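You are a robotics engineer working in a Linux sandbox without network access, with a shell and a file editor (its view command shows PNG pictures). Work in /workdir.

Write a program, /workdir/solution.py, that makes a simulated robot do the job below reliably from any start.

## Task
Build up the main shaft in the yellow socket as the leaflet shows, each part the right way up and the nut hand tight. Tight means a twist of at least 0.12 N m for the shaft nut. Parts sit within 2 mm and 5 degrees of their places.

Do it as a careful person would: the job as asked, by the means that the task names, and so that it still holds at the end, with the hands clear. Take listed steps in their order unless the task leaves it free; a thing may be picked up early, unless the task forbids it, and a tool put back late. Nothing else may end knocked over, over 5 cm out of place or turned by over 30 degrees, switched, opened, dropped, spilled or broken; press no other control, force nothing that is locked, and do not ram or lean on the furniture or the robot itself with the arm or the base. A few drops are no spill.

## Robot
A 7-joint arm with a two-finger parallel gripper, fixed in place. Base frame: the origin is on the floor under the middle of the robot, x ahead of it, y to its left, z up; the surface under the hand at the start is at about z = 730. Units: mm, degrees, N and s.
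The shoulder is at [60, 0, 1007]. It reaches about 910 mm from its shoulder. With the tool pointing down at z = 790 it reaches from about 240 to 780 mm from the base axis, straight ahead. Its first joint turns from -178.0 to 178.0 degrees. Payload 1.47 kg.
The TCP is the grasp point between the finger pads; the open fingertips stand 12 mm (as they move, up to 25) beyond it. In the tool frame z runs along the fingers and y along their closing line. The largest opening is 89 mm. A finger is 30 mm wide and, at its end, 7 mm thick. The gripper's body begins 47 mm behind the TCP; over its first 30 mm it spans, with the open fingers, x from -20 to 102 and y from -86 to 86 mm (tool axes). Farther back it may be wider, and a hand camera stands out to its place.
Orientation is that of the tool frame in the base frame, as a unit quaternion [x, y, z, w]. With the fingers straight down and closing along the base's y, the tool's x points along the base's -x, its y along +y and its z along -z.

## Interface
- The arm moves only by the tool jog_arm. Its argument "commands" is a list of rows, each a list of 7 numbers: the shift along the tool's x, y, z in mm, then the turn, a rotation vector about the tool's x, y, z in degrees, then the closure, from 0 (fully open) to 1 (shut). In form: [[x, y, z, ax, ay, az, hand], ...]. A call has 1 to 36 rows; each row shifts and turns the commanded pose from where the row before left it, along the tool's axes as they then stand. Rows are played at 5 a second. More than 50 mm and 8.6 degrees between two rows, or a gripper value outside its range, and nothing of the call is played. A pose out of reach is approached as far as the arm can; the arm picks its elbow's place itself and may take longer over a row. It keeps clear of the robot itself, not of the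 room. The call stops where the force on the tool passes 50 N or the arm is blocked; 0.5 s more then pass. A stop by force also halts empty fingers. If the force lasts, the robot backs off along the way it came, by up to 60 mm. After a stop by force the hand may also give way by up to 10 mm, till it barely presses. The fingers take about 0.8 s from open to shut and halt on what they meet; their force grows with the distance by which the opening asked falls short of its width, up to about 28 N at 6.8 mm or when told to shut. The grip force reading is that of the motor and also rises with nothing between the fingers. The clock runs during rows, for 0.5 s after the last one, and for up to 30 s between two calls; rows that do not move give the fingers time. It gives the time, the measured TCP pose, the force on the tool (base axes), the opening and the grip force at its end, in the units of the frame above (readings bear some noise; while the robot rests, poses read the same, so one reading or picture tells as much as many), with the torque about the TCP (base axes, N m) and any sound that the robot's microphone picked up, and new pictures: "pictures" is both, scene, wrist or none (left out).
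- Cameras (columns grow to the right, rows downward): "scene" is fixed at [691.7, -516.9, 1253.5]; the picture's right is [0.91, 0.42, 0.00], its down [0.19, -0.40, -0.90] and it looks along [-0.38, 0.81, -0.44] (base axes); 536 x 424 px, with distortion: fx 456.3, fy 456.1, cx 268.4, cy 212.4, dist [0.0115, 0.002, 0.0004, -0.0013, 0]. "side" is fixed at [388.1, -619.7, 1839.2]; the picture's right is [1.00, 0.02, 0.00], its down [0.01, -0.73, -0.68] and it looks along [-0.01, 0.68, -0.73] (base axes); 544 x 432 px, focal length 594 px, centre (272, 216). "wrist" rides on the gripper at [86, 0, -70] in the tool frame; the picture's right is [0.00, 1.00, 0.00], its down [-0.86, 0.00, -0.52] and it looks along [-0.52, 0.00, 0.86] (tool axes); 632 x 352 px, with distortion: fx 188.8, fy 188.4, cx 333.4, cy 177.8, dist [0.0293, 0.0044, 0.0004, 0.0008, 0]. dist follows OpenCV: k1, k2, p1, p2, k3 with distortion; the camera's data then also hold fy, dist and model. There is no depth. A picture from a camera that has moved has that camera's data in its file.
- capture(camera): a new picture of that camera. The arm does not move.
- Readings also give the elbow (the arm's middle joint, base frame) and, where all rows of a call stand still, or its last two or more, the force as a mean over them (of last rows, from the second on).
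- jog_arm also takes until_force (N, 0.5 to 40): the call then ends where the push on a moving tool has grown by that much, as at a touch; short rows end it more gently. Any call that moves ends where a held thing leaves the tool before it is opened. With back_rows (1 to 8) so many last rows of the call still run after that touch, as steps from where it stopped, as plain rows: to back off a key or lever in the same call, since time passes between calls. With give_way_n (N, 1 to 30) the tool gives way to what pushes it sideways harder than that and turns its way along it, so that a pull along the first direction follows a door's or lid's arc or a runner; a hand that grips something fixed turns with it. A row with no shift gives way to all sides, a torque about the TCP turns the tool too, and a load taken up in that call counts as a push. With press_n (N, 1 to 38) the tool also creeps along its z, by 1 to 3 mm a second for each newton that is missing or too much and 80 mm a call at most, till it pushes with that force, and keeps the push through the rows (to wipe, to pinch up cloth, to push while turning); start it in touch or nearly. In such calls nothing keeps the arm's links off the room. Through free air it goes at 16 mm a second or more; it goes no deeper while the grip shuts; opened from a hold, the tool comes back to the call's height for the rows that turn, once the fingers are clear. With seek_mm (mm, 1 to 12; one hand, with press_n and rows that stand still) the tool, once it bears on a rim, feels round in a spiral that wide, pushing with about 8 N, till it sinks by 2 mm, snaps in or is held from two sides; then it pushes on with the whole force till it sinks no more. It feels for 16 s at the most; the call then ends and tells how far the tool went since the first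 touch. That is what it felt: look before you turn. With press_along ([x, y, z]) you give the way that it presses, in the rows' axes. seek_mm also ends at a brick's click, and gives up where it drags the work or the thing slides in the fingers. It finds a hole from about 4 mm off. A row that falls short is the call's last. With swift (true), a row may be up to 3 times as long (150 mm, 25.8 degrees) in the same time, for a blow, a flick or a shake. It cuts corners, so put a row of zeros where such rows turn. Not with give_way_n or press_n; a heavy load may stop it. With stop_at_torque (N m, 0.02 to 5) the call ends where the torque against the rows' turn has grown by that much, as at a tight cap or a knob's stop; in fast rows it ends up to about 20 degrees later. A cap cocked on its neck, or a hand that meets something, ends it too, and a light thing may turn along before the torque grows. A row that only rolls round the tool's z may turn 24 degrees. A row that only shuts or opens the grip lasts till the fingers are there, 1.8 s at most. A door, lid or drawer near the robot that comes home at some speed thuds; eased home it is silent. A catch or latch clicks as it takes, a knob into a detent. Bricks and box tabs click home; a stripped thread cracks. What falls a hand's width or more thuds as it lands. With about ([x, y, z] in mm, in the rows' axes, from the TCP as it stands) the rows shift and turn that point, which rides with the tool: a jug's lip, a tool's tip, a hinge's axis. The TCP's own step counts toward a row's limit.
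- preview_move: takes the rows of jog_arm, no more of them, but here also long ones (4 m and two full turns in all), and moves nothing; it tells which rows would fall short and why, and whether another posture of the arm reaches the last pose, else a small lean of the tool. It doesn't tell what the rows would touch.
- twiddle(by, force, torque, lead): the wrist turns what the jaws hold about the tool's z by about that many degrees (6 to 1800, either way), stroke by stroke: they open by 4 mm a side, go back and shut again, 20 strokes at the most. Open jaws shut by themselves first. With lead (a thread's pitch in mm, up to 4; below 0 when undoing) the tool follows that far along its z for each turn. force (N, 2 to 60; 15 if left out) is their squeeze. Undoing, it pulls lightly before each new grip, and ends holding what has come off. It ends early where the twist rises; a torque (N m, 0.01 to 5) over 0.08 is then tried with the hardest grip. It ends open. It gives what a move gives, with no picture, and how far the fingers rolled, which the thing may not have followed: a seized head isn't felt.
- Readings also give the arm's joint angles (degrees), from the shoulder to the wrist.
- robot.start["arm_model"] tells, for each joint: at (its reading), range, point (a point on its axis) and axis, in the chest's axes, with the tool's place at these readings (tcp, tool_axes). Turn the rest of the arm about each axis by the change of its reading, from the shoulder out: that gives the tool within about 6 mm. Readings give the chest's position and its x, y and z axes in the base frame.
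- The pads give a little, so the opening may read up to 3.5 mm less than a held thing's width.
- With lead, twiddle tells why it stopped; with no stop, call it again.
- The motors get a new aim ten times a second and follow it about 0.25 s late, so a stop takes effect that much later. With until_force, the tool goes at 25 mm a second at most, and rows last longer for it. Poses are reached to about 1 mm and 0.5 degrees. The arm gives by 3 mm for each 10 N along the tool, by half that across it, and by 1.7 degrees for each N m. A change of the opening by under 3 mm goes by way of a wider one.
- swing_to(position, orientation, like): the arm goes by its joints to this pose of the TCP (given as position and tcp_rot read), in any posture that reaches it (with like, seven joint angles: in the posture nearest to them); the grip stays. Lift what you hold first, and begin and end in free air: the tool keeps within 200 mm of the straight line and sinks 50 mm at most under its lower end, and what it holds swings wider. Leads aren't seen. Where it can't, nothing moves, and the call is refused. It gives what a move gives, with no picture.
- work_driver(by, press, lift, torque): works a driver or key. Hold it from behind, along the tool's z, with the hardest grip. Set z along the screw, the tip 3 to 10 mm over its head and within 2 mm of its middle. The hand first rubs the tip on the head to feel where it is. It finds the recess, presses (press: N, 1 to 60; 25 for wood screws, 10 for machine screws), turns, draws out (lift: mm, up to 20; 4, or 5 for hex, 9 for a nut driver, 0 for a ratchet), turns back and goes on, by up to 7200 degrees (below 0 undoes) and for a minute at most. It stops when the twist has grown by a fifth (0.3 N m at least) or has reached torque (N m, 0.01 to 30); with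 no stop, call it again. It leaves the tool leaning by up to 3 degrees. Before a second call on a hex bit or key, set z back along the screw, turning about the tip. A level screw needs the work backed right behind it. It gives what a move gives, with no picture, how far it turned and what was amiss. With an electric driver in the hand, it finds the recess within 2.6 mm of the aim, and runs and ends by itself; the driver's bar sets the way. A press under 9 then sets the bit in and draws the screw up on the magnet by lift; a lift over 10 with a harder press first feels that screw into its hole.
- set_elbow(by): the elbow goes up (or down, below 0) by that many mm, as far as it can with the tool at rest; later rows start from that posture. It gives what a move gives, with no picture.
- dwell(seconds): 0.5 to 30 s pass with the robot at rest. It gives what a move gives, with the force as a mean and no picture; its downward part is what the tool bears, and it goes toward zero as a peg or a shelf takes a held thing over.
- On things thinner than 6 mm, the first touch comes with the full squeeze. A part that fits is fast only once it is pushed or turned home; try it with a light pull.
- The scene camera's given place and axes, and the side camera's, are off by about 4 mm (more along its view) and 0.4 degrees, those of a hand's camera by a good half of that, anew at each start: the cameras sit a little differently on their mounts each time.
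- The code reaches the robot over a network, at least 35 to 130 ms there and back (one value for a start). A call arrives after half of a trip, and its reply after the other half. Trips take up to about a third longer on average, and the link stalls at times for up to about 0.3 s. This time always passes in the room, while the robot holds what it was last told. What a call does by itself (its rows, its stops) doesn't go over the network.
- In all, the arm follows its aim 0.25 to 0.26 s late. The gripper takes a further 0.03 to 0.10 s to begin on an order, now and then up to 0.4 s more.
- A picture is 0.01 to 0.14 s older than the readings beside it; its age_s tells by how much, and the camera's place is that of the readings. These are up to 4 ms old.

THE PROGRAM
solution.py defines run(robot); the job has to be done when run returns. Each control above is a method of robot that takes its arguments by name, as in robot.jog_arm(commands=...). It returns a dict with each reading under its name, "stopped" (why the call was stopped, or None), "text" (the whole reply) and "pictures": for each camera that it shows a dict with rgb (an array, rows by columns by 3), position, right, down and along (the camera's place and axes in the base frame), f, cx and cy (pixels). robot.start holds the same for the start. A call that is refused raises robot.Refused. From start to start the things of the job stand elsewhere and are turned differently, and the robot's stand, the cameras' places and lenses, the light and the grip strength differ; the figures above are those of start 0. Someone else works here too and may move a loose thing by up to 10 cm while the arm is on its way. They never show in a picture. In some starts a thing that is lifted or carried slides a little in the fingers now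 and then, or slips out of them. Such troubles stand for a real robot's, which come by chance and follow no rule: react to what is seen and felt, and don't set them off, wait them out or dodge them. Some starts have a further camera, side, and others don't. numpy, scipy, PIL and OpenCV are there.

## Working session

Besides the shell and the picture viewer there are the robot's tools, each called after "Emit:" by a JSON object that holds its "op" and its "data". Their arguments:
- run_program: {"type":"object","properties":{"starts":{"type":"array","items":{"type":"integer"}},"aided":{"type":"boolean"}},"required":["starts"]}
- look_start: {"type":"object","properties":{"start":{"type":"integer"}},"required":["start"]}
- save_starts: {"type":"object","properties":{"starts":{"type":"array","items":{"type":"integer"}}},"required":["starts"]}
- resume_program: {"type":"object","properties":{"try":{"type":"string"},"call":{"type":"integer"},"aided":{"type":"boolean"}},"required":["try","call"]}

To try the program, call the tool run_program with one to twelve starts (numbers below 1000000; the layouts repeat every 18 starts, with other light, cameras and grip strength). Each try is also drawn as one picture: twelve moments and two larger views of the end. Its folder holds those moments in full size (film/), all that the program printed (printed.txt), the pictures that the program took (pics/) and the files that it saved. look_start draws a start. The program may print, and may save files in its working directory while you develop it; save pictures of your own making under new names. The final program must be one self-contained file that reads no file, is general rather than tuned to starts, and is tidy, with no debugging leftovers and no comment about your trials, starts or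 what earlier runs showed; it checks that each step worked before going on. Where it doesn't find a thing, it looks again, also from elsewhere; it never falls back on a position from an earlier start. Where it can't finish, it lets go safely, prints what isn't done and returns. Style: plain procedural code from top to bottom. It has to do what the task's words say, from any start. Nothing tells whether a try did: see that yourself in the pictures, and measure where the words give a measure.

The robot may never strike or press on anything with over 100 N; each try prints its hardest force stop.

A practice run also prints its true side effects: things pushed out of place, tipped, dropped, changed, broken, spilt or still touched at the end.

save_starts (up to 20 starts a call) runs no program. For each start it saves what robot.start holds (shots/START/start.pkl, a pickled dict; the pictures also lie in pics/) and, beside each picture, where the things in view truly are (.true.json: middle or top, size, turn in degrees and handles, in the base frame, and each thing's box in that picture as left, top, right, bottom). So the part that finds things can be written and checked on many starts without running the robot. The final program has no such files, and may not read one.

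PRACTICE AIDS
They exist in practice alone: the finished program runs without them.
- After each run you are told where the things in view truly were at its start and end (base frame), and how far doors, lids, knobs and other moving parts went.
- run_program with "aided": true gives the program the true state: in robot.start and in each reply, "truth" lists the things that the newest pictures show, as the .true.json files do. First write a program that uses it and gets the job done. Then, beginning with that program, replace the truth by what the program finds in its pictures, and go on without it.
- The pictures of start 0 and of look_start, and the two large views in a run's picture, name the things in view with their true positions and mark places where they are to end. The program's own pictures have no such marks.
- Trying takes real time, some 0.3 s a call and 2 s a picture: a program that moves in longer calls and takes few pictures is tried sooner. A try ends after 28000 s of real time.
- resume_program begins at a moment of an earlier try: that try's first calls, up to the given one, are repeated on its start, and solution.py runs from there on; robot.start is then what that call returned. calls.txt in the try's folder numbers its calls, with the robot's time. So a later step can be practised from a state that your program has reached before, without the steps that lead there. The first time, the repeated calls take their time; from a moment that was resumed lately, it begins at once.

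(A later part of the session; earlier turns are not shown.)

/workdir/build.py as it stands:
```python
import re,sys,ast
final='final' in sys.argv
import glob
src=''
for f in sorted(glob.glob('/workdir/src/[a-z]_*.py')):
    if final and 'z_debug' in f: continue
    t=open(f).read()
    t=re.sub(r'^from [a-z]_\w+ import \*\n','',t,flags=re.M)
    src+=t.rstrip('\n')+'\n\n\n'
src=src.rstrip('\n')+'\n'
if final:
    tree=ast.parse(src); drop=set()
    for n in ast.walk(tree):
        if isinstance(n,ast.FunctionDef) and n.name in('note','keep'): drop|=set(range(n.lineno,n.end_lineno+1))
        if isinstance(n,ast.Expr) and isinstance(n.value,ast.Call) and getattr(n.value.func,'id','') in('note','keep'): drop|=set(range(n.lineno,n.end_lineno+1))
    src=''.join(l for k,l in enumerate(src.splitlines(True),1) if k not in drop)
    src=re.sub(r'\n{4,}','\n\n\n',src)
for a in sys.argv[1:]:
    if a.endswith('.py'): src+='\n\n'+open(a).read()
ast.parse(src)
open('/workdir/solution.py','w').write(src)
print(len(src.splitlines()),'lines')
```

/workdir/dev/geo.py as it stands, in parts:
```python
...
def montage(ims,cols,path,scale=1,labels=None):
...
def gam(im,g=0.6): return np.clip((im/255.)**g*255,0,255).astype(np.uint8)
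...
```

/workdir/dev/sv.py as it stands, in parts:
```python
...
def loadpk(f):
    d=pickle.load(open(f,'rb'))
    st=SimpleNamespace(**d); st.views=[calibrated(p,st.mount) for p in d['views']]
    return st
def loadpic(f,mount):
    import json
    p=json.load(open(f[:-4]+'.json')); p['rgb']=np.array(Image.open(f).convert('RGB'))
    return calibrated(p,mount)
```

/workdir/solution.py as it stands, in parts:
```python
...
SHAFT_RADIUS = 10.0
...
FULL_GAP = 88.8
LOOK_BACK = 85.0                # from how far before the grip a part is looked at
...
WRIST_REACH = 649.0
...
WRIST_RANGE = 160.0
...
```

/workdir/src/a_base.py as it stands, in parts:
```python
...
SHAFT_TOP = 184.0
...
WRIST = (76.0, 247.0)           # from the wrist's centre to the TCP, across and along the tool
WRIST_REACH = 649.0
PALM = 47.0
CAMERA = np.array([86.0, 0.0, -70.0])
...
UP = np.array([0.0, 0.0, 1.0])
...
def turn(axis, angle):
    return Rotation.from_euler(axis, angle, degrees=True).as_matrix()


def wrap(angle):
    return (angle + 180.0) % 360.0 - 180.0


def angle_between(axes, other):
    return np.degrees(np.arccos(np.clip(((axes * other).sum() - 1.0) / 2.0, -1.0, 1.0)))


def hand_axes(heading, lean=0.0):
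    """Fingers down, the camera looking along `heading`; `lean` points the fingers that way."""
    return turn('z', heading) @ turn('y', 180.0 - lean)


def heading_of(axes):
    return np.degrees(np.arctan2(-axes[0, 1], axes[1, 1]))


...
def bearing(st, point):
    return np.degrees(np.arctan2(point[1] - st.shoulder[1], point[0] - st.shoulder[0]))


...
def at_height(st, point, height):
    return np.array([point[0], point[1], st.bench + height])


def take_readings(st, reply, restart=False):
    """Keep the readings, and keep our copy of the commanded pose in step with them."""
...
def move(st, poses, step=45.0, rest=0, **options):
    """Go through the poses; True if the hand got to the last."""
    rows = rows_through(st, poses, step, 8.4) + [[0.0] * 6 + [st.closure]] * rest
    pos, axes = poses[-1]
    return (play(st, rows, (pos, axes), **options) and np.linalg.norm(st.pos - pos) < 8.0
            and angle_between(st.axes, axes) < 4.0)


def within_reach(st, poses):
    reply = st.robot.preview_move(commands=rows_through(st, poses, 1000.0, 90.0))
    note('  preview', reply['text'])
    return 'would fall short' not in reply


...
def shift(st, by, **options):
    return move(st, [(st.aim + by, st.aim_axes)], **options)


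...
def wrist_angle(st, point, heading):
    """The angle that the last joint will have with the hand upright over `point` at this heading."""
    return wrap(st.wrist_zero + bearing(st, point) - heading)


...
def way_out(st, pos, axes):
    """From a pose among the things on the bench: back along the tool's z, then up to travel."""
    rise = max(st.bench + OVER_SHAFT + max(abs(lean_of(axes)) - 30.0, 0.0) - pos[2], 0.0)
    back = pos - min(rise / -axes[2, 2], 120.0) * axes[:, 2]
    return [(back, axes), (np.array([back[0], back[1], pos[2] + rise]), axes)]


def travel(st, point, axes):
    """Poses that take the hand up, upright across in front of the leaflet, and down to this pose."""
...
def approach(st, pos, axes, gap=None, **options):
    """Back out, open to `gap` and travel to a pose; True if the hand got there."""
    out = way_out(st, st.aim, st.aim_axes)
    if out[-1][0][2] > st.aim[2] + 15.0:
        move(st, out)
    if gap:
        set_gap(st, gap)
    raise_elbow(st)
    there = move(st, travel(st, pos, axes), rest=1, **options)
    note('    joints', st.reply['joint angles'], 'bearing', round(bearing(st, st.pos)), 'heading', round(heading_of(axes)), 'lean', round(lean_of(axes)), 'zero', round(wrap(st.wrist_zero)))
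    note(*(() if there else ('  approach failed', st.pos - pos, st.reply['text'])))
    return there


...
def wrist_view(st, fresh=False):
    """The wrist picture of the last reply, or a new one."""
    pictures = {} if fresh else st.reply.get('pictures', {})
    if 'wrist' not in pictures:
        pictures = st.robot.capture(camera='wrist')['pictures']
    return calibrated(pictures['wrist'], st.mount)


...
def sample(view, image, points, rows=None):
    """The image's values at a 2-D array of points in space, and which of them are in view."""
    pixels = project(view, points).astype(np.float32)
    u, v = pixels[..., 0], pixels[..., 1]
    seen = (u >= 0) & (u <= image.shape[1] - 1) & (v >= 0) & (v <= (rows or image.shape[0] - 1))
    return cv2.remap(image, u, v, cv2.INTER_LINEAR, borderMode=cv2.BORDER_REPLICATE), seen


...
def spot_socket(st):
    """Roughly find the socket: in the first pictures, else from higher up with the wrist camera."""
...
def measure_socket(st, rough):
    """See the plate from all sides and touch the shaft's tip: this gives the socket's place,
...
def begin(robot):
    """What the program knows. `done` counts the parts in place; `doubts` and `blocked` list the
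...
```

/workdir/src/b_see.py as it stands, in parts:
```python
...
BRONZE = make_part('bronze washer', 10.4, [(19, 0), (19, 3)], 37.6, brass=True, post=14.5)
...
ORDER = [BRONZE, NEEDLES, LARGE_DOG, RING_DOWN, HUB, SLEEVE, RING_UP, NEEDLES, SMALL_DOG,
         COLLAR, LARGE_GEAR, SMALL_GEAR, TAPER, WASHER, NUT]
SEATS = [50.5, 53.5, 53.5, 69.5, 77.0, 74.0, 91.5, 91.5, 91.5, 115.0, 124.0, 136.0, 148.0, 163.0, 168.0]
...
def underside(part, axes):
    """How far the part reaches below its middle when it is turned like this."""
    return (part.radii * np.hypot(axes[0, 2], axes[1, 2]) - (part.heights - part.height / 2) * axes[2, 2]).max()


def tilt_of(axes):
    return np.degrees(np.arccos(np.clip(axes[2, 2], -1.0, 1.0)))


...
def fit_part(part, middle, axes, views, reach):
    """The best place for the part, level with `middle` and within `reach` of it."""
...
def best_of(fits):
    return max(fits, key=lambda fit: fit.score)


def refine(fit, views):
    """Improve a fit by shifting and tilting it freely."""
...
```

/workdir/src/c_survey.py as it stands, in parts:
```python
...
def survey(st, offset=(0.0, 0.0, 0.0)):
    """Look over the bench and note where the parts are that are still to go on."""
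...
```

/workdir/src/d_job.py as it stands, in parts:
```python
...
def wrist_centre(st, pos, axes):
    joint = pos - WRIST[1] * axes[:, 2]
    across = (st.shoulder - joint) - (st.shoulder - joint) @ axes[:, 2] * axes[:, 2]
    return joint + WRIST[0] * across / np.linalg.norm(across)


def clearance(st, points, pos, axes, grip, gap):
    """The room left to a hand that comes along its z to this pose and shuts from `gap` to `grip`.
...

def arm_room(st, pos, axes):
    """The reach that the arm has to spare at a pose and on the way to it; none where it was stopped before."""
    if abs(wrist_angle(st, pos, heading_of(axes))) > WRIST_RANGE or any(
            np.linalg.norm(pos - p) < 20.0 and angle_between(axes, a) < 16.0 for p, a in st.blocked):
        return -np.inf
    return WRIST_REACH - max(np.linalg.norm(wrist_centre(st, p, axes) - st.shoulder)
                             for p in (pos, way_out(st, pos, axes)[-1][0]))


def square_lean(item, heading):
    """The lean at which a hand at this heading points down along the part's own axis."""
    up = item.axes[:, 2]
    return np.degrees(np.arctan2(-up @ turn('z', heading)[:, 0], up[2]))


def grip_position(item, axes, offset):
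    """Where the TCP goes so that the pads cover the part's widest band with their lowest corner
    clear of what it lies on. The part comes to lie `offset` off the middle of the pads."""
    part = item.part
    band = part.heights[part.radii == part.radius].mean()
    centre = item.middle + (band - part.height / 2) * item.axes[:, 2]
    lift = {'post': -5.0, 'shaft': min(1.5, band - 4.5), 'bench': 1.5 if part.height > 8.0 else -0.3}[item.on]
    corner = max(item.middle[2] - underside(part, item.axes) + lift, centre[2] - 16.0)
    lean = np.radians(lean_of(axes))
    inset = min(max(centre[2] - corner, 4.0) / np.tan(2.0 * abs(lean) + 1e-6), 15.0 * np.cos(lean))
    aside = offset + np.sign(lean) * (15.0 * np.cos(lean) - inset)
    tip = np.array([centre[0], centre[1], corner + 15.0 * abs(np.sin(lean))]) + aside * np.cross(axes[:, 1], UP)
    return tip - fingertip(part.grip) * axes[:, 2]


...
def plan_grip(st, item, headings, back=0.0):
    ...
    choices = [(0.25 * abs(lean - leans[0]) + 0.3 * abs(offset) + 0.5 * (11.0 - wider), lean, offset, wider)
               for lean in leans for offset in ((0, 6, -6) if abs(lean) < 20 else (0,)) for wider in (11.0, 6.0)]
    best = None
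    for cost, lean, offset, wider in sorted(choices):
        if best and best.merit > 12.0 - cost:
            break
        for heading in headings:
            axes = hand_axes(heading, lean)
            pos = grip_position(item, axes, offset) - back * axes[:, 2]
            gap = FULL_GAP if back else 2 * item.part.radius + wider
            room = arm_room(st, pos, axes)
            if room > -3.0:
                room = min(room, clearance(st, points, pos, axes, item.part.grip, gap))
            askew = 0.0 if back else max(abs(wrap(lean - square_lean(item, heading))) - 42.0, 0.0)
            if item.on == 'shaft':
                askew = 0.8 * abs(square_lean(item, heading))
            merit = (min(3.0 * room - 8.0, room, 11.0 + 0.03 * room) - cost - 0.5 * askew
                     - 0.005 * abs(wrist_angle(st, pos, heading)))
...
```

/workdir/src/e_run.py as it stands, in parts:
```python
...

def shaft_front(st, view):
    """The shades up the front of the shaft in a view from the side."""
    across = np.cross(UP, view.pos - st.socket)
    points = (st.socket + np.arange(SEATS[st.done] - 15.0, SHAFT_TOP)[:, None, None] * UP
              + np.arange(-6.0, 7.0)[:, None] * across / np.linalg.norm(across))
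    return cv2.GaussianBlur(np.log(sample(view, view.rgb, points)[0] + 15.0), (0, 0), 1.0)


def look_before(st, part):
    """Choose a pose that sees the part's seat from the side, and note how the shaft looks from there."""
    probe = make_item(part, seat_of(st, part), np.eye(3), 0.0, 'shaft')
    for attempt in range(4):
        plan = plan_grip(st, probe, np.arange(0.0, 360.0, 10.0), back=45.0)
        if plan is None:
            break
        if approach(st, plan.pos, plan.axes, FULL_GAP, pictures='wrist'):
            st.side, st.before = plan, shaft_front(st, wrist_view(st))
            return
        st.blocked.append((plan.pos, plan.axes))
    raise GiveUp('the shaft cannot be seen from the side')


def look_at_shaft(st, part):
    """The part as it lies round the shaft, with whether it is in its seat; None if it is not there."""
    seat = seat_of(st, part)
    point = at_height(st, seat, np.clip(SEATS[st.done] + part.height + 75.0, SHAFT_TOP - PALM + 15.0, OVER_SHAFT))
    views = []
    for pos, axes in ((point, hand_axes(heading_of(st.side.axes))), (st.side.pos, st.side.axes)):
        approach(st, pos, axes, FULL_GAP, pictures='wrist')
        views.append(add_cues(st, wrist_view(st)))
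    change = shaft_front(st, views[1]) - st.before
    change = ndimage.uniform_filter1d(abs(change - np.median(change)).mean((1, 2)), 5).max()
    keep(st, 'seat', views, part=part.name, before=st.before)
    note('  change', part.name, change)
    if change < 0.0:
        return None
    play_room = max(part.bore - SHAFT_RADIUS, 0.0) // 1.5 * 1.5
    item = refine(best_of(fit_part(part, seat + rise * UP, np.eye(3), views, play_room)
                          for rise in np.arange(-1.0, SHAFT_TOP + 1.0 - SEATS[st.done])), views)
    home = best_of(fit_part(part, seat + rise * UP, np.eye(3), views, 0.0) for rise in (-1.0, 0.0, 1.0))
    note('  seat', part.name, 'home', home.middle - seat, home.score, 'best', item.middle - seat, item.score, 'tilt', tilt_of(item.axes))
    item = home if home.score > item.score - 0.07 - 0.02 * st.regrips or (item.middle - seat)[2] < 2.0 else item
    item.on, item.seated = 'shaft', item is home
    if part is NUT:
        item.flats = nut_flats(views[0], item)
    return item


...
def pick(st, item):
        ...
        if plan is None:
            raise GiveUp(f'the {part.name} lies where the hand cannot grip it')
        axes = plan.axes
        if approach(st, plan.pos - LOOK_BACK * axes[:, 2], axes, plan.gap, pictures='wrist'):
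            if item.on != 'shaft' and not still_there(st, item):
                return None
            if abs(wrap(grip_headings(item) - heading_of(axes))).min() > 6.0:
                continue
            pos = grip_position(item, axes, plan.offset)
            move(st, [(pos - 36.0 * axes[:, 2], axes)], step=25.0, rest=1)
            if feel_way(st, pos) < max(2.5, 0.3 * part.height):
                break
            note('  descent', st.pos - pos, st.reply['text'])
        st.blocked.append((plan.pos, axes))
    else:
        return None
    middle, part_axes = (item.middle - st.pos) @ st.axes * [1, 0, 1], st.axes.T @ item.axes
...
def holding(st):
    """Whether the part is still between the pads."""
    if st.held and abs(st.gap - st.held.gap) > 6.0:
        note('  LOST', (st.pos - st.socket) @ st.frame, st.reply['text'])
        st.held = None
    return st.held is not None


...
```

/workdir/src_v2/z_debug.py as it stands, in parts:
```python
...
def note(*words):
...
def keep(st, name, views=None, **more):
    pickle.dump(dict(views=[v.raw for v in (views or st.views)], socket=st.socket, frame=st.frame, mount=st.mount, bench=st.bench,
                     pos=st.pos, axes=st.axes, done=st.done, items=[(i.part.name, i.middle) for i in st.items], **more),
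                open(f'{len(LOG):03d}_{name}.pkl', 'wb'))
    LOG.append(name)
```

Emit:
{"op": "run_program", "data": {"starts": [26,27,35]}}

```text
start 26: the program ran to its end; ended at 1104 s after 479 calls; force stops 0; side effects: none; picture: runs/025_start26/film.png
truly, at the start (base frame, mm): 
truly, at the end (base frame, mm): bronze thrust washer middle [394.0, 465.0, 782.0], turned -51.0 degrees; needle bearing middle [395.0, 465.0, 796.0], turned 47.0 degrees; large dog gear middle [395.0, 466.0, 795.0], turned 69.0 degrees; brass synchro ring middle [395.0, 466.0, 803.0], turned -46.0 degrees; synchro hub middle [395.0, 465.0, 814.0], turned -44.0 degrees; shift sleeve middle [395.0, 465.0, 814.0], turned -67.0 degrees; brass synchro ring middle [395.0, 465.0, 825.0], turned -49.0 degrees; needle bearing middle [395.0, 465.0, 833.0], turned -104.0 degrees; small dog gear middle [395.0, 465.0, 833.0], turned -5.0 degrees; black distance collar middle [395.0, 465.0, 849.0], turned 142.0 degrees; large plain gear middle [395.0, 465.0, 860.0], turned -139.0 degrees; small plain gear middle [395.0, 465.0, 872.0], turned 32.0 degrees; small taper bearing middle [517.0, 356.0, 737.0], turned 163.0 degrees; steel washer middle [395.0, 465.0, 895.0], turned -53.0 degrees; shaft nut middle [395.0, 465.0, 903.0], turned 39.0 degrees; main shaft middle [395.0, 465.0, 826.0], turned -47.0 degrees
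  approach failed [-51.68, 58.93, 88.07] clock: 229.8 / wrist_force: [1.2, 0.3, -0.8] / moment: [-0.02, -0.03,
REGRIP large dog gear
REGRIP hub
  carry [494.5, 368.6, 961.1] 0.0 clock: 816.4 / wrist_force: [-1.1, 1.3, -0.7] / moment: [-0.07, -0.04, -0.04
  LOST [139.03, 0.79, 231.06] clock: 816.4 / wrist_force: [-1.1, 1.3, -0.7] / moment: [-0.07, -0.04, -0.04] / 
The main shaft is built up and its nut is hand tight.
END 1103.5

start 27: the program ran to its end; ended at 388 s after 177 calls; force stops 0; side effects: none; picture: runs/025_start27/film.png
truly, at the start (base frame, mm): 
truly, at the end (base frame, mm): 
MISSED needle bearing 38.0
REGRIP large dog gear
Stopped: the ring, teeth down lies where the hand cannot grip it. Not done: ring, teeth down; hub; sleeve; ring, teeth up; needle bearing; small dog gear; collar; large gear; small gear; taper bearing; steel washer; nut
END 387.6

start 35: the program ran to its end; ended at 670 s after 365 calls; force stops 0; side effects: none; picture: runs/025_start35/film.png
truly, at the start (base frame, mm): 
truly, at the end (base frame, mm): bronze thrust washer middle [465.0, 394.0, 782.0], turned -41.0 degrees; needle bearing middle [465.0, 394.0, 796.0], turned -117.0 degrees; large dog gear middle [465.0, 395.0, 795.0], turned 160.0 degrees; brass synchro ring middle [465.0, 394.0, 803.0], turned -51.0 degrees; synchro hub middle [360.0, 394.0, 737.0], turned 78.0 degrees; shift sleeve middle [466.0, 398.0, 814.0], turned -60.0 degrees; brass synchro ring middle [466.0, 400.0, 824.0], turned -44.0 degrees; needle bearing middle [465.0, 394.0, 842.0], turned -45.0 degrees; small dog gear middle [591.0, 248.0, 741.0], turned -30.0 degrees; black distance collar middle [359.0, 300.0, 735.0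], turned -55.0 degrees; large plain gear middle [567.0, 402.0, 736.0], turned 114.0 degrees; small plain gear middle [770.0, 296.0, 736.0], turned 98.0 degrees; small taper bearing middle [425.0, 273.0, 737.0], turned 142.0 degrees; steel washer middle [607.0, 359.0, 746.0], turned -45.0 degrees; shaft nut middle [516.0, 275.0, 736.0], turned 138.0 degrees; main shaft middle [465.0, 394.0, 826.0], turned -45.0 degrees
REGRIP ring, teeth down
  carry [464.0, 391.0, 951.8] 0.1 clock: 382.9 / wrist_force: [-0.2, 0.4, -0.1] / moment: [-0.01, -0.02, -0.02
  LOST [2.32, -2.48, 221.56] clock: 382.9 / wrist_force: [-0.2, 0.4, -0.1] / moment: [-0.01, -0.02, -0.02] / f
REGRIP sleeve
REGRIP needle bearing
  approach failed [-38.91, 84.5, 34.36] clock: 662.4 / wrist_force: [0.3, 0.0, 0.5] / moment: [0.01, 0.0, -0.0
  approach failed [-67.91, 107.78, 71.13] clock: 664.7 / wrist_force: [-0.9, 0.4, 0.8] / moment: [-0.01, 0.0, 
Stopped: the needle bearing lies where the hand cannot grip it. Not done: needle bearing; small dog gear; collar; large gear; small gear; taper bearing; steel washer; nut
END 670.1
```

```bash
cd /workdir && for s in 26 27 35; do echo == $s; grep "  nochange" runs/025_start$s/log.txt | awk '{printf "%s ", $NF}'; echo; grep "  change" runs/025_start$s/log.txt | awk '{printf "%s:%s ", $2,$NF}'; echo; grep "  seat\|  seek\|REGRIP\|failed\|lifted\|descent\|lower" runs/025_start$s/log.txt | grep -v "lower.*bottom 1[1-9]" | cut -c1-400 | grep -B1 -A4 "REGRIP\|failed"; done; grep -v preview runs/025_start27/log.txt | tail -12 | cut -c1-300
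```

```text
== 26
0.06 0.16 0.13 0.34 0.13 0.08 0.11 0.09 0.09 0.18 0.23 0.11 0.11 0.06 0.19 
bronze:0.35 needle:0.3 large:0.81 large:0.71 ring,:0.66 hub:0.51 hub:0.66 sleeve:0.33 ring,:0.3 needle:0.21 small:0.46 collar:0.59 large:0.2 small:0.49 taper:0.15 steel:0.18 nut:0.34 nut:0.33 
  seat large dog gear home [1.0, 1.3, 0.0] 0.27 best [-0.35, 1.6, 8.0] 0.69 tilt 0.0
  approach failed [-51.68, 58.93, 88.07] clock: 229.8 / wrist_force: [1.2, 0.3, -0.8] / moment: [-0.02, -0.03, -0.01] / finger_gap: 68.0 / joint angles: [80.1, 62.5, -11.6, 23.5, -17.3, 111.9, -61.0] / out of reach, approached as far as the arm can: row 32 (row 32: the arm is stretched; short by 1.0 mm and 8.0 degrees)
REGRIP large dog gear
  lifted 56.6 [-0.1, -1.1, -1.9] [-0.02, 0.0, 0.0] level 42.0
  lower large dog gear bottom 52.31 goal 50.5 e [-0.68, 0.76] 56.5
  seat large dog gear home [0.15, -0.5, 1.0] 0.57 best [-0.6, 0.35, 0.5] 0.61 tilt 4.47
  seat ring, teeth down home [-1.3, -0.35, 0.0] 0.55 best [1.75, -2.75, 7.0] 0.61 tilt 4.47
--
  seat hub home [1.15, -1.3, 1.0] 0.43 best [0.0, -0.85, 5.0] 0.79 tilt 8.0
REGRIP hub
  lifted 44.0 [-0.6, 0.2, -1.7] [0.01, 0.03, 0.03] level 42.0
  lower hub bottom 77.88 goal 74.0 e [-0.34, -0.22] 44.0
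  seat hub home [0.0, -0.35, 1.0] 0.82 best [0.0, -0.6, 0.0] 0.83 tilt 4.0
  seat sleeve home [1.3, 0.5, 0.0] 0.74 best [1.85, 0.65, 0.0] 0.76 tilt 0.0
== 27
0.09 0.05 0.1 0.07 
bronze:0.29 needle:0.2 large:0.8 large:0.74 ring,:0.64 
  seat large dog gear home [0.35, 0.3, 0.0] 0.21 best [-2.0, 0.5, 8.25] 0.59 tilt 8.24
REGRIP large dog gear
  lifted 56.8 [0.8, -0.1, -2.9] [0.01, 0.04, 0.0] level 41.41
  lower large dog gear bottom 62.21 goal 50.5 e [-0.47, 0.19] 56.8
  seek 50.75 [-0.56, -0.31] clock: 300.7 / wrist_force: [-1.2, -0.7, -1.0] / moment: [-0.02, 0.01, 0.0] / finger_gap: 56.6 / joint angles: [38.2, 22.7, 3.1, 123.3, -99.9, 21.7, -55.0] / the tool went since the first touch: [-0.2, -0.6, -10.9] / stopped in row 4: it sank and bears again, or is held from two sides; the commanded pose is now the measured one
  seat large dog gear home [0.85, 1.15, 1.0] 0.51 best [-3.25, 4.7, -2.25] 0.55 tilt 2.0
== 35
0.06 0.1 0.15 0.07 0.11 0.19 0.13 0.09 
bronze:0.32 needle:0.26 large:0.55 ring,:0.66 ring,:0.27 hub:0.06 sleeve:0.74 sleeve:0.59 ring,:0.3 needle:0.36 needle:0.67 
  seat ring, teeth down home [-0.35, 1.3, 1.0] 0.49 best [0.65, 3.85, 5.5] 0.68 tilt 16.12
REGRIP ring, teeth down
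  lifted 48.1 [0.3, 0.6, -0.1] [0.01, 0.0, 0.02] level 42.8
  lower ring, teeth down bottom 75.87 goal 66.5 e [0.29, 0.08] 48.1
  seek 75.0 [1.2, -0.82] clock: 328.1 / wrist_force: [-2.5, 0.4, 9.4] / moment: [-0.1, 0.0, -0.02] / finger_gap: 47.7 / joint angles: [40.7, 20.2, 8.9, 124.5, -90.7, 29.2, -58.1] / the tool went since the first touch: [0.7, -1.0, -0.4]
  seat ring, teeth down home [0.15, 1.15, 0.0] 0.69 best [-0.35, 1.4, -1.0] 0.72 tilt 5.65
--
  seat sleeve home [0.65, 0.0, 0.0] 0.39 best [-1.65, -1.35, 5.5] 0.64 tilt 8.24
REGRIP sleeve
  lifted 60.0 [-2.1, 1.4, -1.5] [0.0, 0.11, 0.03] level 41.14
  lower sleeve bottom 82.53 goal 71.0 e [-2.31, 1.75] 60.0
  seek 71.27 [1.21, 2.85] clock: 488.8 / wrist_force: [0.0, -0.3, -0.1] / moment: [-0.02, 0.03, -0.05] / finger_gap: 56.3 / joint angles: [166.8, -36.3, -118.6, 133.7, 38.6, -13.5, 102.3] / the tool went since the first touch: [3.4, 0.4, -10.7] / stopped in row 4: it sank and bears again, or is held from two sides; the commanded pose is now the measured one
  seat sleeve home [1.3, 1.0, -1.0] 0.28 best [1.5, 7.65, 0.25] 0.79 tilt 14.54
--
  seat needle bearing home [-0.5, 1.15, 1.0] 0.12 best [-0.5, 1.15, 15.75] 0.57 tilt 2.0
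REGRIP needle bearing
  lifted 26.4 [1.0, 1.0, 0.7] [0.02, -0.01, 0.01] level 43.0
  lower needle bearing bottom 106.91 goal 88.5 e [0.22, 0.94] 26.4
  seek 101.25 [0.57, 1.69] clock: 658.3 / wrist_force: [-1.9, -0.6, 5.2] / moment: [-0.07, 0.0, -0.01] / finger_gap: 26.4 / joint angles: [55.5, 45.6, 5.9, 73.6, -38.3, 91.0, -47.2] / the tool went since the first touch: [0.9, 1.6, -5.8]
  approach failed [-38.91, 84.5, 34.36] clock: 662.4 / wrist_force: [0.3, 0.0, 0.5] / moment: [0.01, 0.0, -0.01] / finger_gap: 89.0 / joint angles: [70.0, 66.2, -15.7, 23.5, -22.5, 116.5, -62.9] / out of reach, approached as far as the arm can: row 1 (row 1: the arm is stretched; short by 25.0 mm and 0.0 degrees)
  approach failed [-67.91, 107.78, 71.13] clock: 664.7 / wrist_force: [-0.9, 0.4, 0.8] / moment: [-0.01, 0.0, 0.01] / finger_gap: 89.0 / joint angles: [70.3, 66.7, -17.6, 22.6, -20.9, 116.9, -63.4]
  seat needle bearing home [1.0, -1.3, 1.0] 0.3 best [3.5, -6.8, 6.25] 0.75 tilt 7.2
  grip ring, teeth down 48.6 err [1.32, 0.13, -1.52] F [-0.1, -0.6, 1.8]
  lower ring, teeth down bottom 121.4 goal 122.84 e [0.62, 0.36] 48.6
    centre [0.62, 0.36]
    centre [0.74, 0.47]
    centre [-0.26, 0.57]
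    centre [-0.36, -0.63]
    joints [58.9, 25.2, -22.7, 100.1, 11.0, 57.1, 82.1] bearing 39 heading 130 lean 0 zero 173
    joints [32.7, 37.0, -15.0, 89.6, 48.7, 79.2, 48.3] bearing 36 heading 130 lean 42 zero 174
  change ring, teeth down 0.64
  seat ring, teeth down home [-1.3, 0.35, 1.0] 0.51 best [-3.35, 3.15, 2.75] 0.66 tilt 14.39
  plan None
END 387.6
```

```bash
cd /workdir/dev && cat > t25.py <<'E'
from sv import *
from b_see import *
def pairs(d):
    P=sorted(glob.glob(d+'/pics/*wrist.png')); out=[]
    st0=loadpk(sorted(glob.glob(d+'/*seat.pkl'))[0])
    V=[loadpic(f,st0.mount) for f in P]
    seen=set()
    for f in sorted(glob.glob(d+'/*seat.pkl')):
        st=loadpk(f); a=st.views[1]
        if st.done in seen: continue
        seen.add(st.done)
        i=min(range(len(V)),key=lambda i:np.linalg.norm(V[i].pos-a.pos))
        c=[j for j in range(i) if np.linalg.norm(V[j].pos-a.pos)<6 and angle_between(V[j].axes,a.axes)<3]
        if len(c)>=2: out.append((st,V[c[-2]],V[c[-1]],a))
    return out
def rect(st,v,ref,s=1.0,half=34):
    across=np.cross(UP,ref.pos-st.socket); across/=np.linalg.norm(across)
    pts=st.socket+np.arange(SHAFT_TOP+10,SEATS[st.done]-15,-1/s)[:,None,None]*UP+np.arange(-half,half+.01,1/s)[:,None]*across
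    return sample(v,v.rgb,pts)[0]
if __name__=='__main__':
    R=pairs('../runs/025_start26'); print(len(R))
    ims=[]
    for st,b,n,a in R:
        if st.done in (1,3,7,10,13,14):
            row=np.hstack([gam(rect(st,v,b,2.8)[-200:],0.6) for v in (b,n,a)]); ims.append(np.pad(row,((200-len(row),0),(0,0),(0,0))))
    montage(ims,2,'/workdir/pics/a.png')
E
ls ../runs/025_start26/pics | wc -l; python3 t25.py
```

```text
206
15
```

View /workdir/pics/a.png

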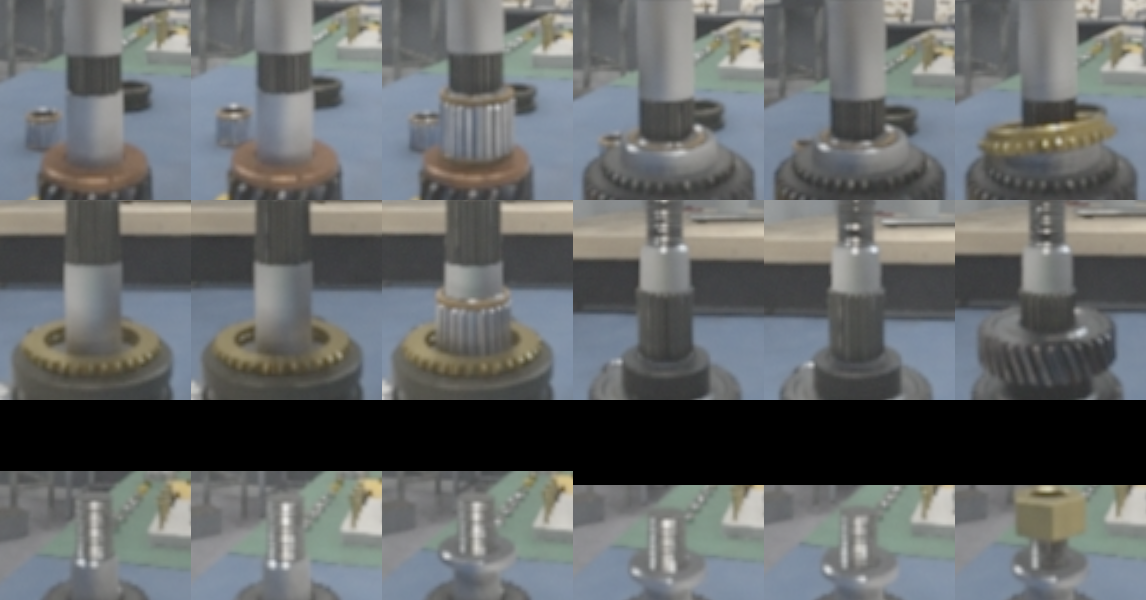

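```bash
cd /workdir/dev && cat > t26.py <<'E'
from t25 import *
def change(st,part,b,a,k=5,wide=1.0):
    B,A=[np.log(cv2.GaussianBlur(rect(st,v,b,1.0,int(part.radius*wide)),(0,0),0.7)+15) for v in (b,a)]
    A=A-np.median(A-B)
    K=np.ones((k,k),np.uint8)
    out=lambda X,Y: np.maximum(np.maximum(X-cv2.dilate(Y,K),cv2.erode(Y,K)-X),0).max(-1)
    D=np.maximum(out(A,B),out(B,A))>0.06
    return ndimage.uniform_filter1d(D.mean(1),int(part.height*0.6+5)).max()
for d in ('26','27','35'):
    R=pairs('../runs/025_start'+d)
    for k,w in ((5,1.0),(7,1.0),(5,0.6)):
        print(d,k,w,' no ',' '.join('%.2f'%change(st,ORDER[st.done],b,n,k,w) for st,b,n,a in R))
        print(d,k,w,' yes',' '.join('%.2f'%change(st,ORDER[st.done],b,a,k,w) for st,b,n,a in R))
E
python3 t26.py
```

```text
26 5 1.0  no  0.03 0.04 0.39 0.53 0.08 0.09 0.04 0.08 0.04 0.06 0.11 0.14 0.25 0.07 0.10
26 5 1.0  yes 0.97 0.72 0.99 0.82 0.88 0.89 0.91 0.64 0.94 1.00 0.74 0.79 0.21 0.56 1.00
26 7 1.0  no  0.03 0.04 0.20 0.33 0.04 0.06 0.03 0.05 0.02 0.05 0.09 0.11 0.18 0.06 0.06
26 7 1.0  yes 0.92 0.55 0.98 0.70 0.81 0.84 0.85 0.41 0.93 1.00 0.66 0.72 0.18 0.44 0.99
26 5 0.6  no  0.07 0.08 0.26 0.50 0.11 0.12 0.04 0.14 0.07 0.06 0.17 0.25 0.30 0.12 0.16
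26 5 0.6  yes 1.00 0.77 1.00 0.93 0.93 0.99 0.97 0.60 0.97 1.00 0.55 0.74 0.23 0.55 1.00
27 5 1.0  no  0.05 0.13 0.02
27 5 1.0  yes 0.65 0.99 0.82
27 7 1.0  no  0.03 0.11 0.01
27 7 1.0  yes 0.50 0.97 0.74
27 5 0.6  no  0.04 0.21 0.03
27 5 0.6  yes 0.58 1.00 0.92
35 5 1.0  no  0.04 0.09 0.57 0.08 0.47 0.32 0.18 0.07
35 5 1.0  yes 0.96 0.92 1.00 0.80 0.28 0.83 0.40 0.83
35 7 1.0  no  0.02 0.06 0.53 0.05 0.24 0.11 0.11 0.04
35 7 1.0  yes 0.89 0.85 1.00 0.73 0.08 0.80 0.36 0.75
35 5 0.6  no  0.07 0.11 0.92 0.12 0.46 0.35 0.17 0.10
35 5 0.6  yes 1.00 0.99 1.00 0.89 0.26 0.90 0.64 0.77
```

```bash
cd /workdir/dev && cat > t27.py <<'E'
from t25 import *
ims=[]
for d,ks in (('26',(2,3,12)),('35',(2,4,5))):
  for st,b,n,a in pairs('../runs/025_start'+d):
    if st.done in ks:
        row=np.hstack([gam(rect(st,v,b,2.8)[-200:],0.6) for v in (b,n,a)]); ims.append(np.pad(row,((200-len(row),0),(0,0),(0,0))))
        print(d,st.done,(n.pos-b.pos).round(1),round(angle_between(n.axes,b.axes),2),[v.rgb.mean().round(1) for v in (b,n,a)],[v.raw.get('age_s') for v in (b,n,a)])
montage(ims,2,'/workdir/pics/a.png')
E
python3 t27.py
```

```text
26 2 [ 4.8  2.  -3.1] 0.28 [np.float32(104.8), np.float32(106.3), np.float32(94.9)] [0.076, 0.1, 0.103]
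26 3 [-0.6  2.1 -3.5] 0.33 [np.float32(102.6), np.float32(91.3), np.float32(98.1)] [0.072, 0.081, 0.101]
26 12 [-2.3 -2.1 -1.9] 0.24 [np.float32(106.7), np.float32(95.1), np.float32(103.6)] [0.086, 0.097, 0.103]
35 2 [-0.4 -1.1  7.8] 0.58 [np.float32(106.2), np.float32(105.9), np.float32(103.3)] [0.049, 0.024, 0.041]
35 4 [ 1.4 -0.1  3.6] 0.22 [np.float32(106.3), np.float32(98.7), np.float32(101.1)] [0.046, 0.053, 0.04]
35 5 [-0.7 -2.4  2.9] 0.29 [np.float32(96.3), np.float32(120.0), np.float32(107.5)] [0.023, 0.043, 0.051]
```

View /workdir/pics/a.png

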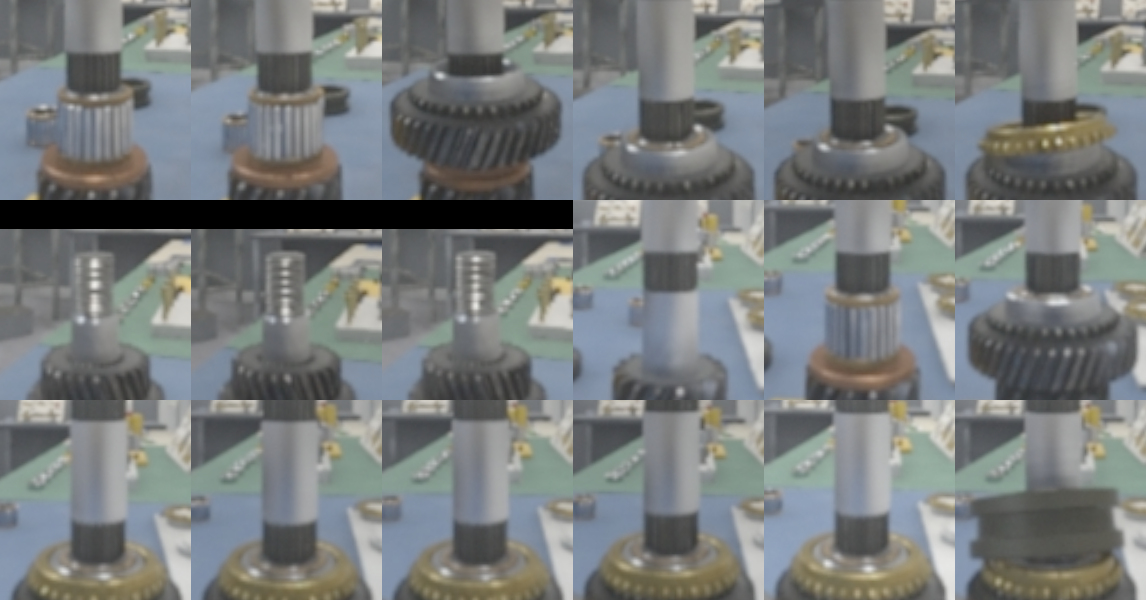

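```bash
cd /workdir/dev && cat > t26.py <<'E'
from t25 import *
def change(st,part,b,a,k=5,thr=0.06,local=True):
    B,A=[cv2.GaussianBlur(rect(st,v,b,1.0,int(part.radius)),(0,0),0.7)+1 for v in (b,a)]
    A=A*np.median(b.rgb/(a.rgb+1),(0,1)).astype(np.float32)
    A,B=np.log(A+15),np.log(B+15)
    K=np.ones((k,k),np.uint8)
    out=lambda X,Y: np.maximum(np.maximum(X-cv2.dilate(Y,K),cv2.erode(Y,K)-X),0).max(-1)
    D=np.maximum(out(A,B),out(B,A))>thr
    r=ndimage.uniform_filter1d(D.mean(1),int(part.height*0.6+5))
    return r[-int(15+part.height/2+15):].max() if local else r.max()
RR={d:pairs('../runs/025_start'+d) for d in ('26','27','35')}
for k,w,l in ((7,0.06,0),(7,0.09,0),(7,0.09,1),(5,0.09,1),(9,0.06,0)):
    print(k,w,l,' no ',' | '.join(' '.join('%2d'%(100*change(st,ORDER[st.done],b,n,k,w,l)) for st,b,n,a in R) for R in RR.values()))
    print(k,w,l,' yes',' | '.join(' '.join('%2d'%(100*change(st,ORDER[st.done],b,a,k,w,l)) for st,b,n,a in R) for R in RR.values()))
E
python3 t26.py
```

```text
7 0.06 0  no   3  3 19 34  4  8  3  7  2  5  8 12 17  5  5 |  2 10  2 |  2  8 53  5 31 11 12  3
7 0.06 0  yes 90 58 98 71 81 84 87 43 94 100 66 77 15 44 99 | 53 97 74 | 86 85 100 74 13 80 37 74
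7 0.09 0  no   2  2 13 27  2  4  2  4  1  2  5  8 14  3  3 |  1  6  0 |  0  5 50  2 20  5  6  1
7 0.09 0  yes 87 46 97 69 77 81 80 27 92 100 62 72 11 34 96 | 41 96 70 | 80 81 100 70  3 77 35 66
7 0.09 1  no   2  1  6  0  2  3  2  4  1  2  1  8  2  0  3 |  1  6  0 |  0  5 50  1  2  5  1  0
7 0.09 1  yes 87 46 97 69 77 81 80 27 92 100 62 72  1 34 96 | 41 96 70 | 80 81 100 70  3 77 35 66
5 0.09 1  no   2  1 16  2  2  4  2  4  2  3  2  9  5  1  6 |  1  8  0 |  1  5 55  1  3  6  2  0
5 0.09 1  yes 92 66 98 80 84 86 88 50 94 100 69 75  2 47 98 | 56 97 78 | 92 87 100 78  5 79 36 77
9 0.06 0  no   3  2  9  5  3  7  2  5  1  4  6  9 16  1  4 |  1  7  1 |  1  7 47  3  8  8 10  2
9 0.06 0  yes 84 46 97 64 76 81 79 27 93 99 59 75 12 29 97 | 39 95 66 | 77 76 100 62 10 77 36 66
```

```bash
cd /workdir && cat > /tmp/e5.py <<'E'
import sys
sys.path.insert(0,'/workdir/dev'); from ed import *
cut('e','def shaft_front(','def look_before(','''def changed_share(st, view, item):
    """How much of the item's outline looks different in a side view from how it looked before."""
    part = item.part
    across = np.cross(UP, view.pos - st.socket)
    half = np.ceil(0.3 * part.height + 4.0)
    points = (at_height(st, st.socket, item.middle[2] - st.bench) + np.arange(-half, half + 1.0)[:, None, None] * UP
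              + np.arange(-part.radius, part.radius)[:, None] * across / np.linalg.norm(across))
    gain = np.median(st.before.rgb / (view.rgb + 1.0), (0, 1))
    then, now = (np.log(cv2.GaussianBlur(sample(v, v.rgb, points)[0], (0, 0), 0.7) * g + 15.0)
                 for v, g in ((st.before, 1.0), (view, gain)))
    near = np.ones((5, 5), np.uint8)
    beyond = [np.maximum(a - cv2.dilate(b, near), cv2.erode(b, near) - a) for a, b in ((then, now), (now, then))]
    return (np.max(beyond, (0, 3)) > 0.09).mean()


''')
sub('e','st.side, st.before = plan, shaft_front(st, wrist_view(st))','st.side, st.before = plan, wrist_view(st)')
cut('e','''    change = shaft_front(''','''    item.on, item.seated''','''    keep(st, 'seat', views + [st.before], part=part.name)
    play_room = max(part.bore - SHAFT_RADIUS, 0.0) // 1.5 * 1.5
    level = [fit_part(part, seat + rise * UP, np.eye(3), views, play_room)
             for rise in np.arange(-1.0, SHAFT_TOP + 1.0 - SEATS[st.done])]
    cocked = [fit_part(part, seat + rise * UP, turn('z', way) @ turn('y', 14.0), views, play_room)
              for rise in np.arange(3.0, 16.0, 2.0) for way in range(0, 360, 45) if play_room]
    item = best_of(refine(best_of(fits), views) for fits in (level, cocked) if fits)
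    home = best_of(fit_part(part, seat + rise * UP, np.eye(3), views, 0.0) for rise in (-1.0, 0.0, 1.0))
    note('  seat', part.name, 'home', home.middle - seat, home.score, 'best', item.middle - seat, item.score, 'tilt', tilt_of(item.axes), 'change', changed_share(st, views[1], item))
    if home.score > item.score - 0.05 - 0.03 * st.regrips or (item.middle - seat)[2] < 2.0:
        item = home
    if changed_share(st, views[1], item) < 0.22:
        return None
''')
# axis-centred grips on the shaft, wrist roll limit, reach from the look pose
sub('d','def grip_position(item, axes, offset):','def grip_position(st, item, axes, offset):')
sub('d','''    corner = max(item.middle[2] - underside(part, item.axes) + lift, centre[2] - 16.0)
''','''    corner = max(item.middle[2] - underside(part, item.axes) + lift, centre[2] - 16.0)
    if item.on == 'shaft':                       # the pads are to bring it to the middle as they shut
        centre = centre - (centre - st.socket) @ axes[:, 1] * axes[:, 1]
        corner = max(corner, st.bench + SEATS[st.done] + lift)
''')
sub('d','pos = grip_position(item, axes, offset) - back','pos = grip_position(st, item, axes, offset) - back')
sub('e','grip_position(item, axes, plan.offset)','grip_position(st, item, axes, plan.offset)')
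cut('d','def arm_room(','def square_lean(','''def forearm_roll(st, pos, axes):
    """How far the forearm must roll for a pose, with the elbow up."""
    arm = wrist_centre(st, pos, axes) - st.shoulder
    span = np.linalg.norm(arm)
    bend = np.arccos(np.clip((span ** 2 + ARM[1] ** 2 - ARM[0] ** 2) / (2 * span * ARM[1]), -1.0, 1.0))
    forearm = turn('z', np.degrees(np.arctan2(arm[1], arm[0]))) @ turn('y', np.degrees(bend - np.arcsin(arm[2] / span)))
    return np.degrees(np.arctan2(abs(axes[:, 2] @ forearm[:, 1]), -axes[:, 2] @ forearm[:, 2]))


def arm_room(st, pos, axes, back=0.0):
    """The reach that the arm has to spare at a pose and on the way to it by a stop `back` before it.
    There is none where the arm would contort, or where it was stopped before."""
    if abs(wrist_angle(st, pos, heading_of(axes))) > WRIST_RANGE or forearm_roll(st, pos, axes) > 65.0 or any(
            np.linalg.norm(pos - p) < 20.0 and angle_between(axes, a) < 16.0 for p, a in st.blocked):
        return -np.inf
    way = [pos] + [way_out(st, p, axes)[-1][0] for p in (pos, pos - back * axes[:, 2])]
    return WRIST_REACH - max(np.linalg.norm(wrist_centre(st, p, axes) - st.shoulder) for p in way)


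''')
sub('a','WRIST_REACH = 649.0\n','ARM = (298.0, 358.0)            # from the shoulder to the elbow, and on to the wrist\'s centre\nWRIST_REACH = 649.0\n')
cut('d','''            gap = FULL_GAP if back else''','''    note('  plan\'''','''            gap = FULL_GAP if back or item.on == 'shaft' else 2 * item.part.radius + wider
            reach = arm_room(st, pos, axes, 0.0 if back else LOOK_BACK)
            if reach < -3.0:
                continue
            room = min(reach, clearance(st, points, pos, axes, item.part.grip, gap))
            askew = 0.0 if back else max(abs(wrap(lean - square_lean(item, heading))) - 42.0, 0.0)
            if item.on == 'shaft':               # the pads square up only a tilt along their closing line
                askew = 0.8 * abs(square_lean(item, heading))
            merit = (min(3.0 * room - 8.0, room, 11.0 + 0.03 * room) + 0.03 * min(reach - 60.0, 0.0) - cost
                     - 0.5 * askew - 0.005 * abs(wrist_angle(st, pos, heading)))
            if room > -3.0 and (best is None or merit > best.merit) and (
                    abs(lean) < 30 or within_reach(st, travel(st, pos, axes))):
                best = SimpleNamespace(merit=merit, room=room, pos=pos, axes=axes, offset=offset, gap=gap)
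''')
sub('a','''    note('    joints', st.reply['joint angles'],''','''    note('    joints', st.reply['joint angles'], 'err', st.pos - pos, 'froll', globals().get('forearm_roll', lambda *a: 0)(st, pos, axes),''')
E
python3 /tmp/e5.py && cat > dev/x7.py <<'E'
def run(robot):
    st = begin(robot)
    measure_socket(st, spot_socket(st))
    survey(st)
    print(robot.start['arm_model'])
    for k in range(6):
        approach(st, at_height(st, st.socket + [-100 + 30 * k, 150 - 60 * k, 0], 230), hand_axes(bearing(st, st.socket) + 180 - 30 * k), FULL_GAP)
        look_before(st, BRONZE)
        p0 = st.pos.copy(); a0 = st.axes
        take_readings(st, robot.dwell(seconds=1.0))
        p1 = st.pos.copy()
        print(k, (p0 - st.side.pos).round(2), (p1 - p0).round(2), round(angle_between(a0, st.side.axes), 2), round(angle_between(a0, st.axes), 2))
E
python3 build.py dev/x7.py
```

```text
1328 lines
```

Emit:
{"op": "run_program", "data": {"starts": [26]}}

```text
start 26: the program ran to its end; ended at 127 s after 78 calls; force stops 0; side effects: none; picture: runs/026_start26/film.png
truly, at the start (base frame, mm): 
truly, at the end (base frame, mm): 
{'at': [46.56, 2.91, 1.26, 92.82, -0.07, 84.26, -132.17], 'range': [[-175.0, 175.0], [-116.0, 118.0], [-175.0, 175.0], [-3.0, 181.0], [-175.0, 175.0], [-95.0, 178.0], [-175.0, 175.0]], 'point': [[60.0, 0.0, 0.0], [60.0, 0.0, 0.0], [70.2, 10.8, 292.6], [105.4, 49.7, 290.0], [339.5, 307.9, 332.9], [339.5, 307.9, 332.9], [390.5, 364.2, 235.9]], 'axis': [[0.0, 0.0, 1.0], [-0.7261, 0.6876, 0.0], [0.0349, 0.0368, 0.9987], [-0.7411, 0.6714, 0.0011], [0.668, 0.7375, -0.0999], [-0.7412, 0.6713, -0.0001], [0.0001, 0.0, -1.0]], 'slides': [False, False, False, False, False, False, False], 'tcp': [390.5, 364.2, 86.1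], 'tool_axes': [[-1.0, 0.0, -0.0001], [0.0, 1.0, 0.0], [0.0001, 0.0, -1.0]]}
0 [-1.34 -0.11 -0.64] [ 0.3 -0.1  0.4] 0.14 0.0
1 [-0.84  0.39 -1.14] [ 0.  -0.1  0. ] 0.07 0.0
2 [1.46 0.69 0.16] [ 0.2 -0.1  0.1] 0.17 0.0
3 [ 1.36  1.99 -3.14] [ 0.1 -0.1  0. ] 0.11 0.0
4 [-0.04  1.39  2.76] [ 0.4 -0.3  0.4] 0.32 0.0
5 [-0.64  0.09 -0.24] [ 0.2 -0.2  0.3] 0.22 0.11
```

```bash
cd /workdir && cat > /tmp/e6.py <<'E'
import sys
sys.path.insert(0,'/workdir/dev'); from ed import *
sub('a','ARM = (298.0, 358.0)','ARM = (298.0, 351.0)')
sub('a','WRIST_REACH = 649.0\n','')
sub('d','return WRIST_REACH - max','return sum(ARM) - max')
sub('a','''    there = move(st, travel(st, pos, axes), rest=1, **options)
''','''    there = move(st, travel(st, pos, axes))
    if there:                                    # a long way ends a few millimetres off
        st.aim = (st.aim + 2.0 * st.pos) / 3.0
        there = move(st, [(pos, axes)], rest=1, **options)
''')
E
python3 /tmp/e6.py && grep -n "WRIST_REACH" src/*.py; cat > dev/x6.py <<'E'
_centre_up = centre_up
def centre_up(st):
    _centre_up(st)
    if holding(st) and st.held.part.bore > SHAFT_RADIUS + 2.0:
        a = st.reply['clock'] * 7.0
        shift(st, 2.0 * np.array([np.cos(a), np.sin(a), 0.0]), rest=1)
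E
python3 build.py dev/x6.py
```

```text
1324 lines
```

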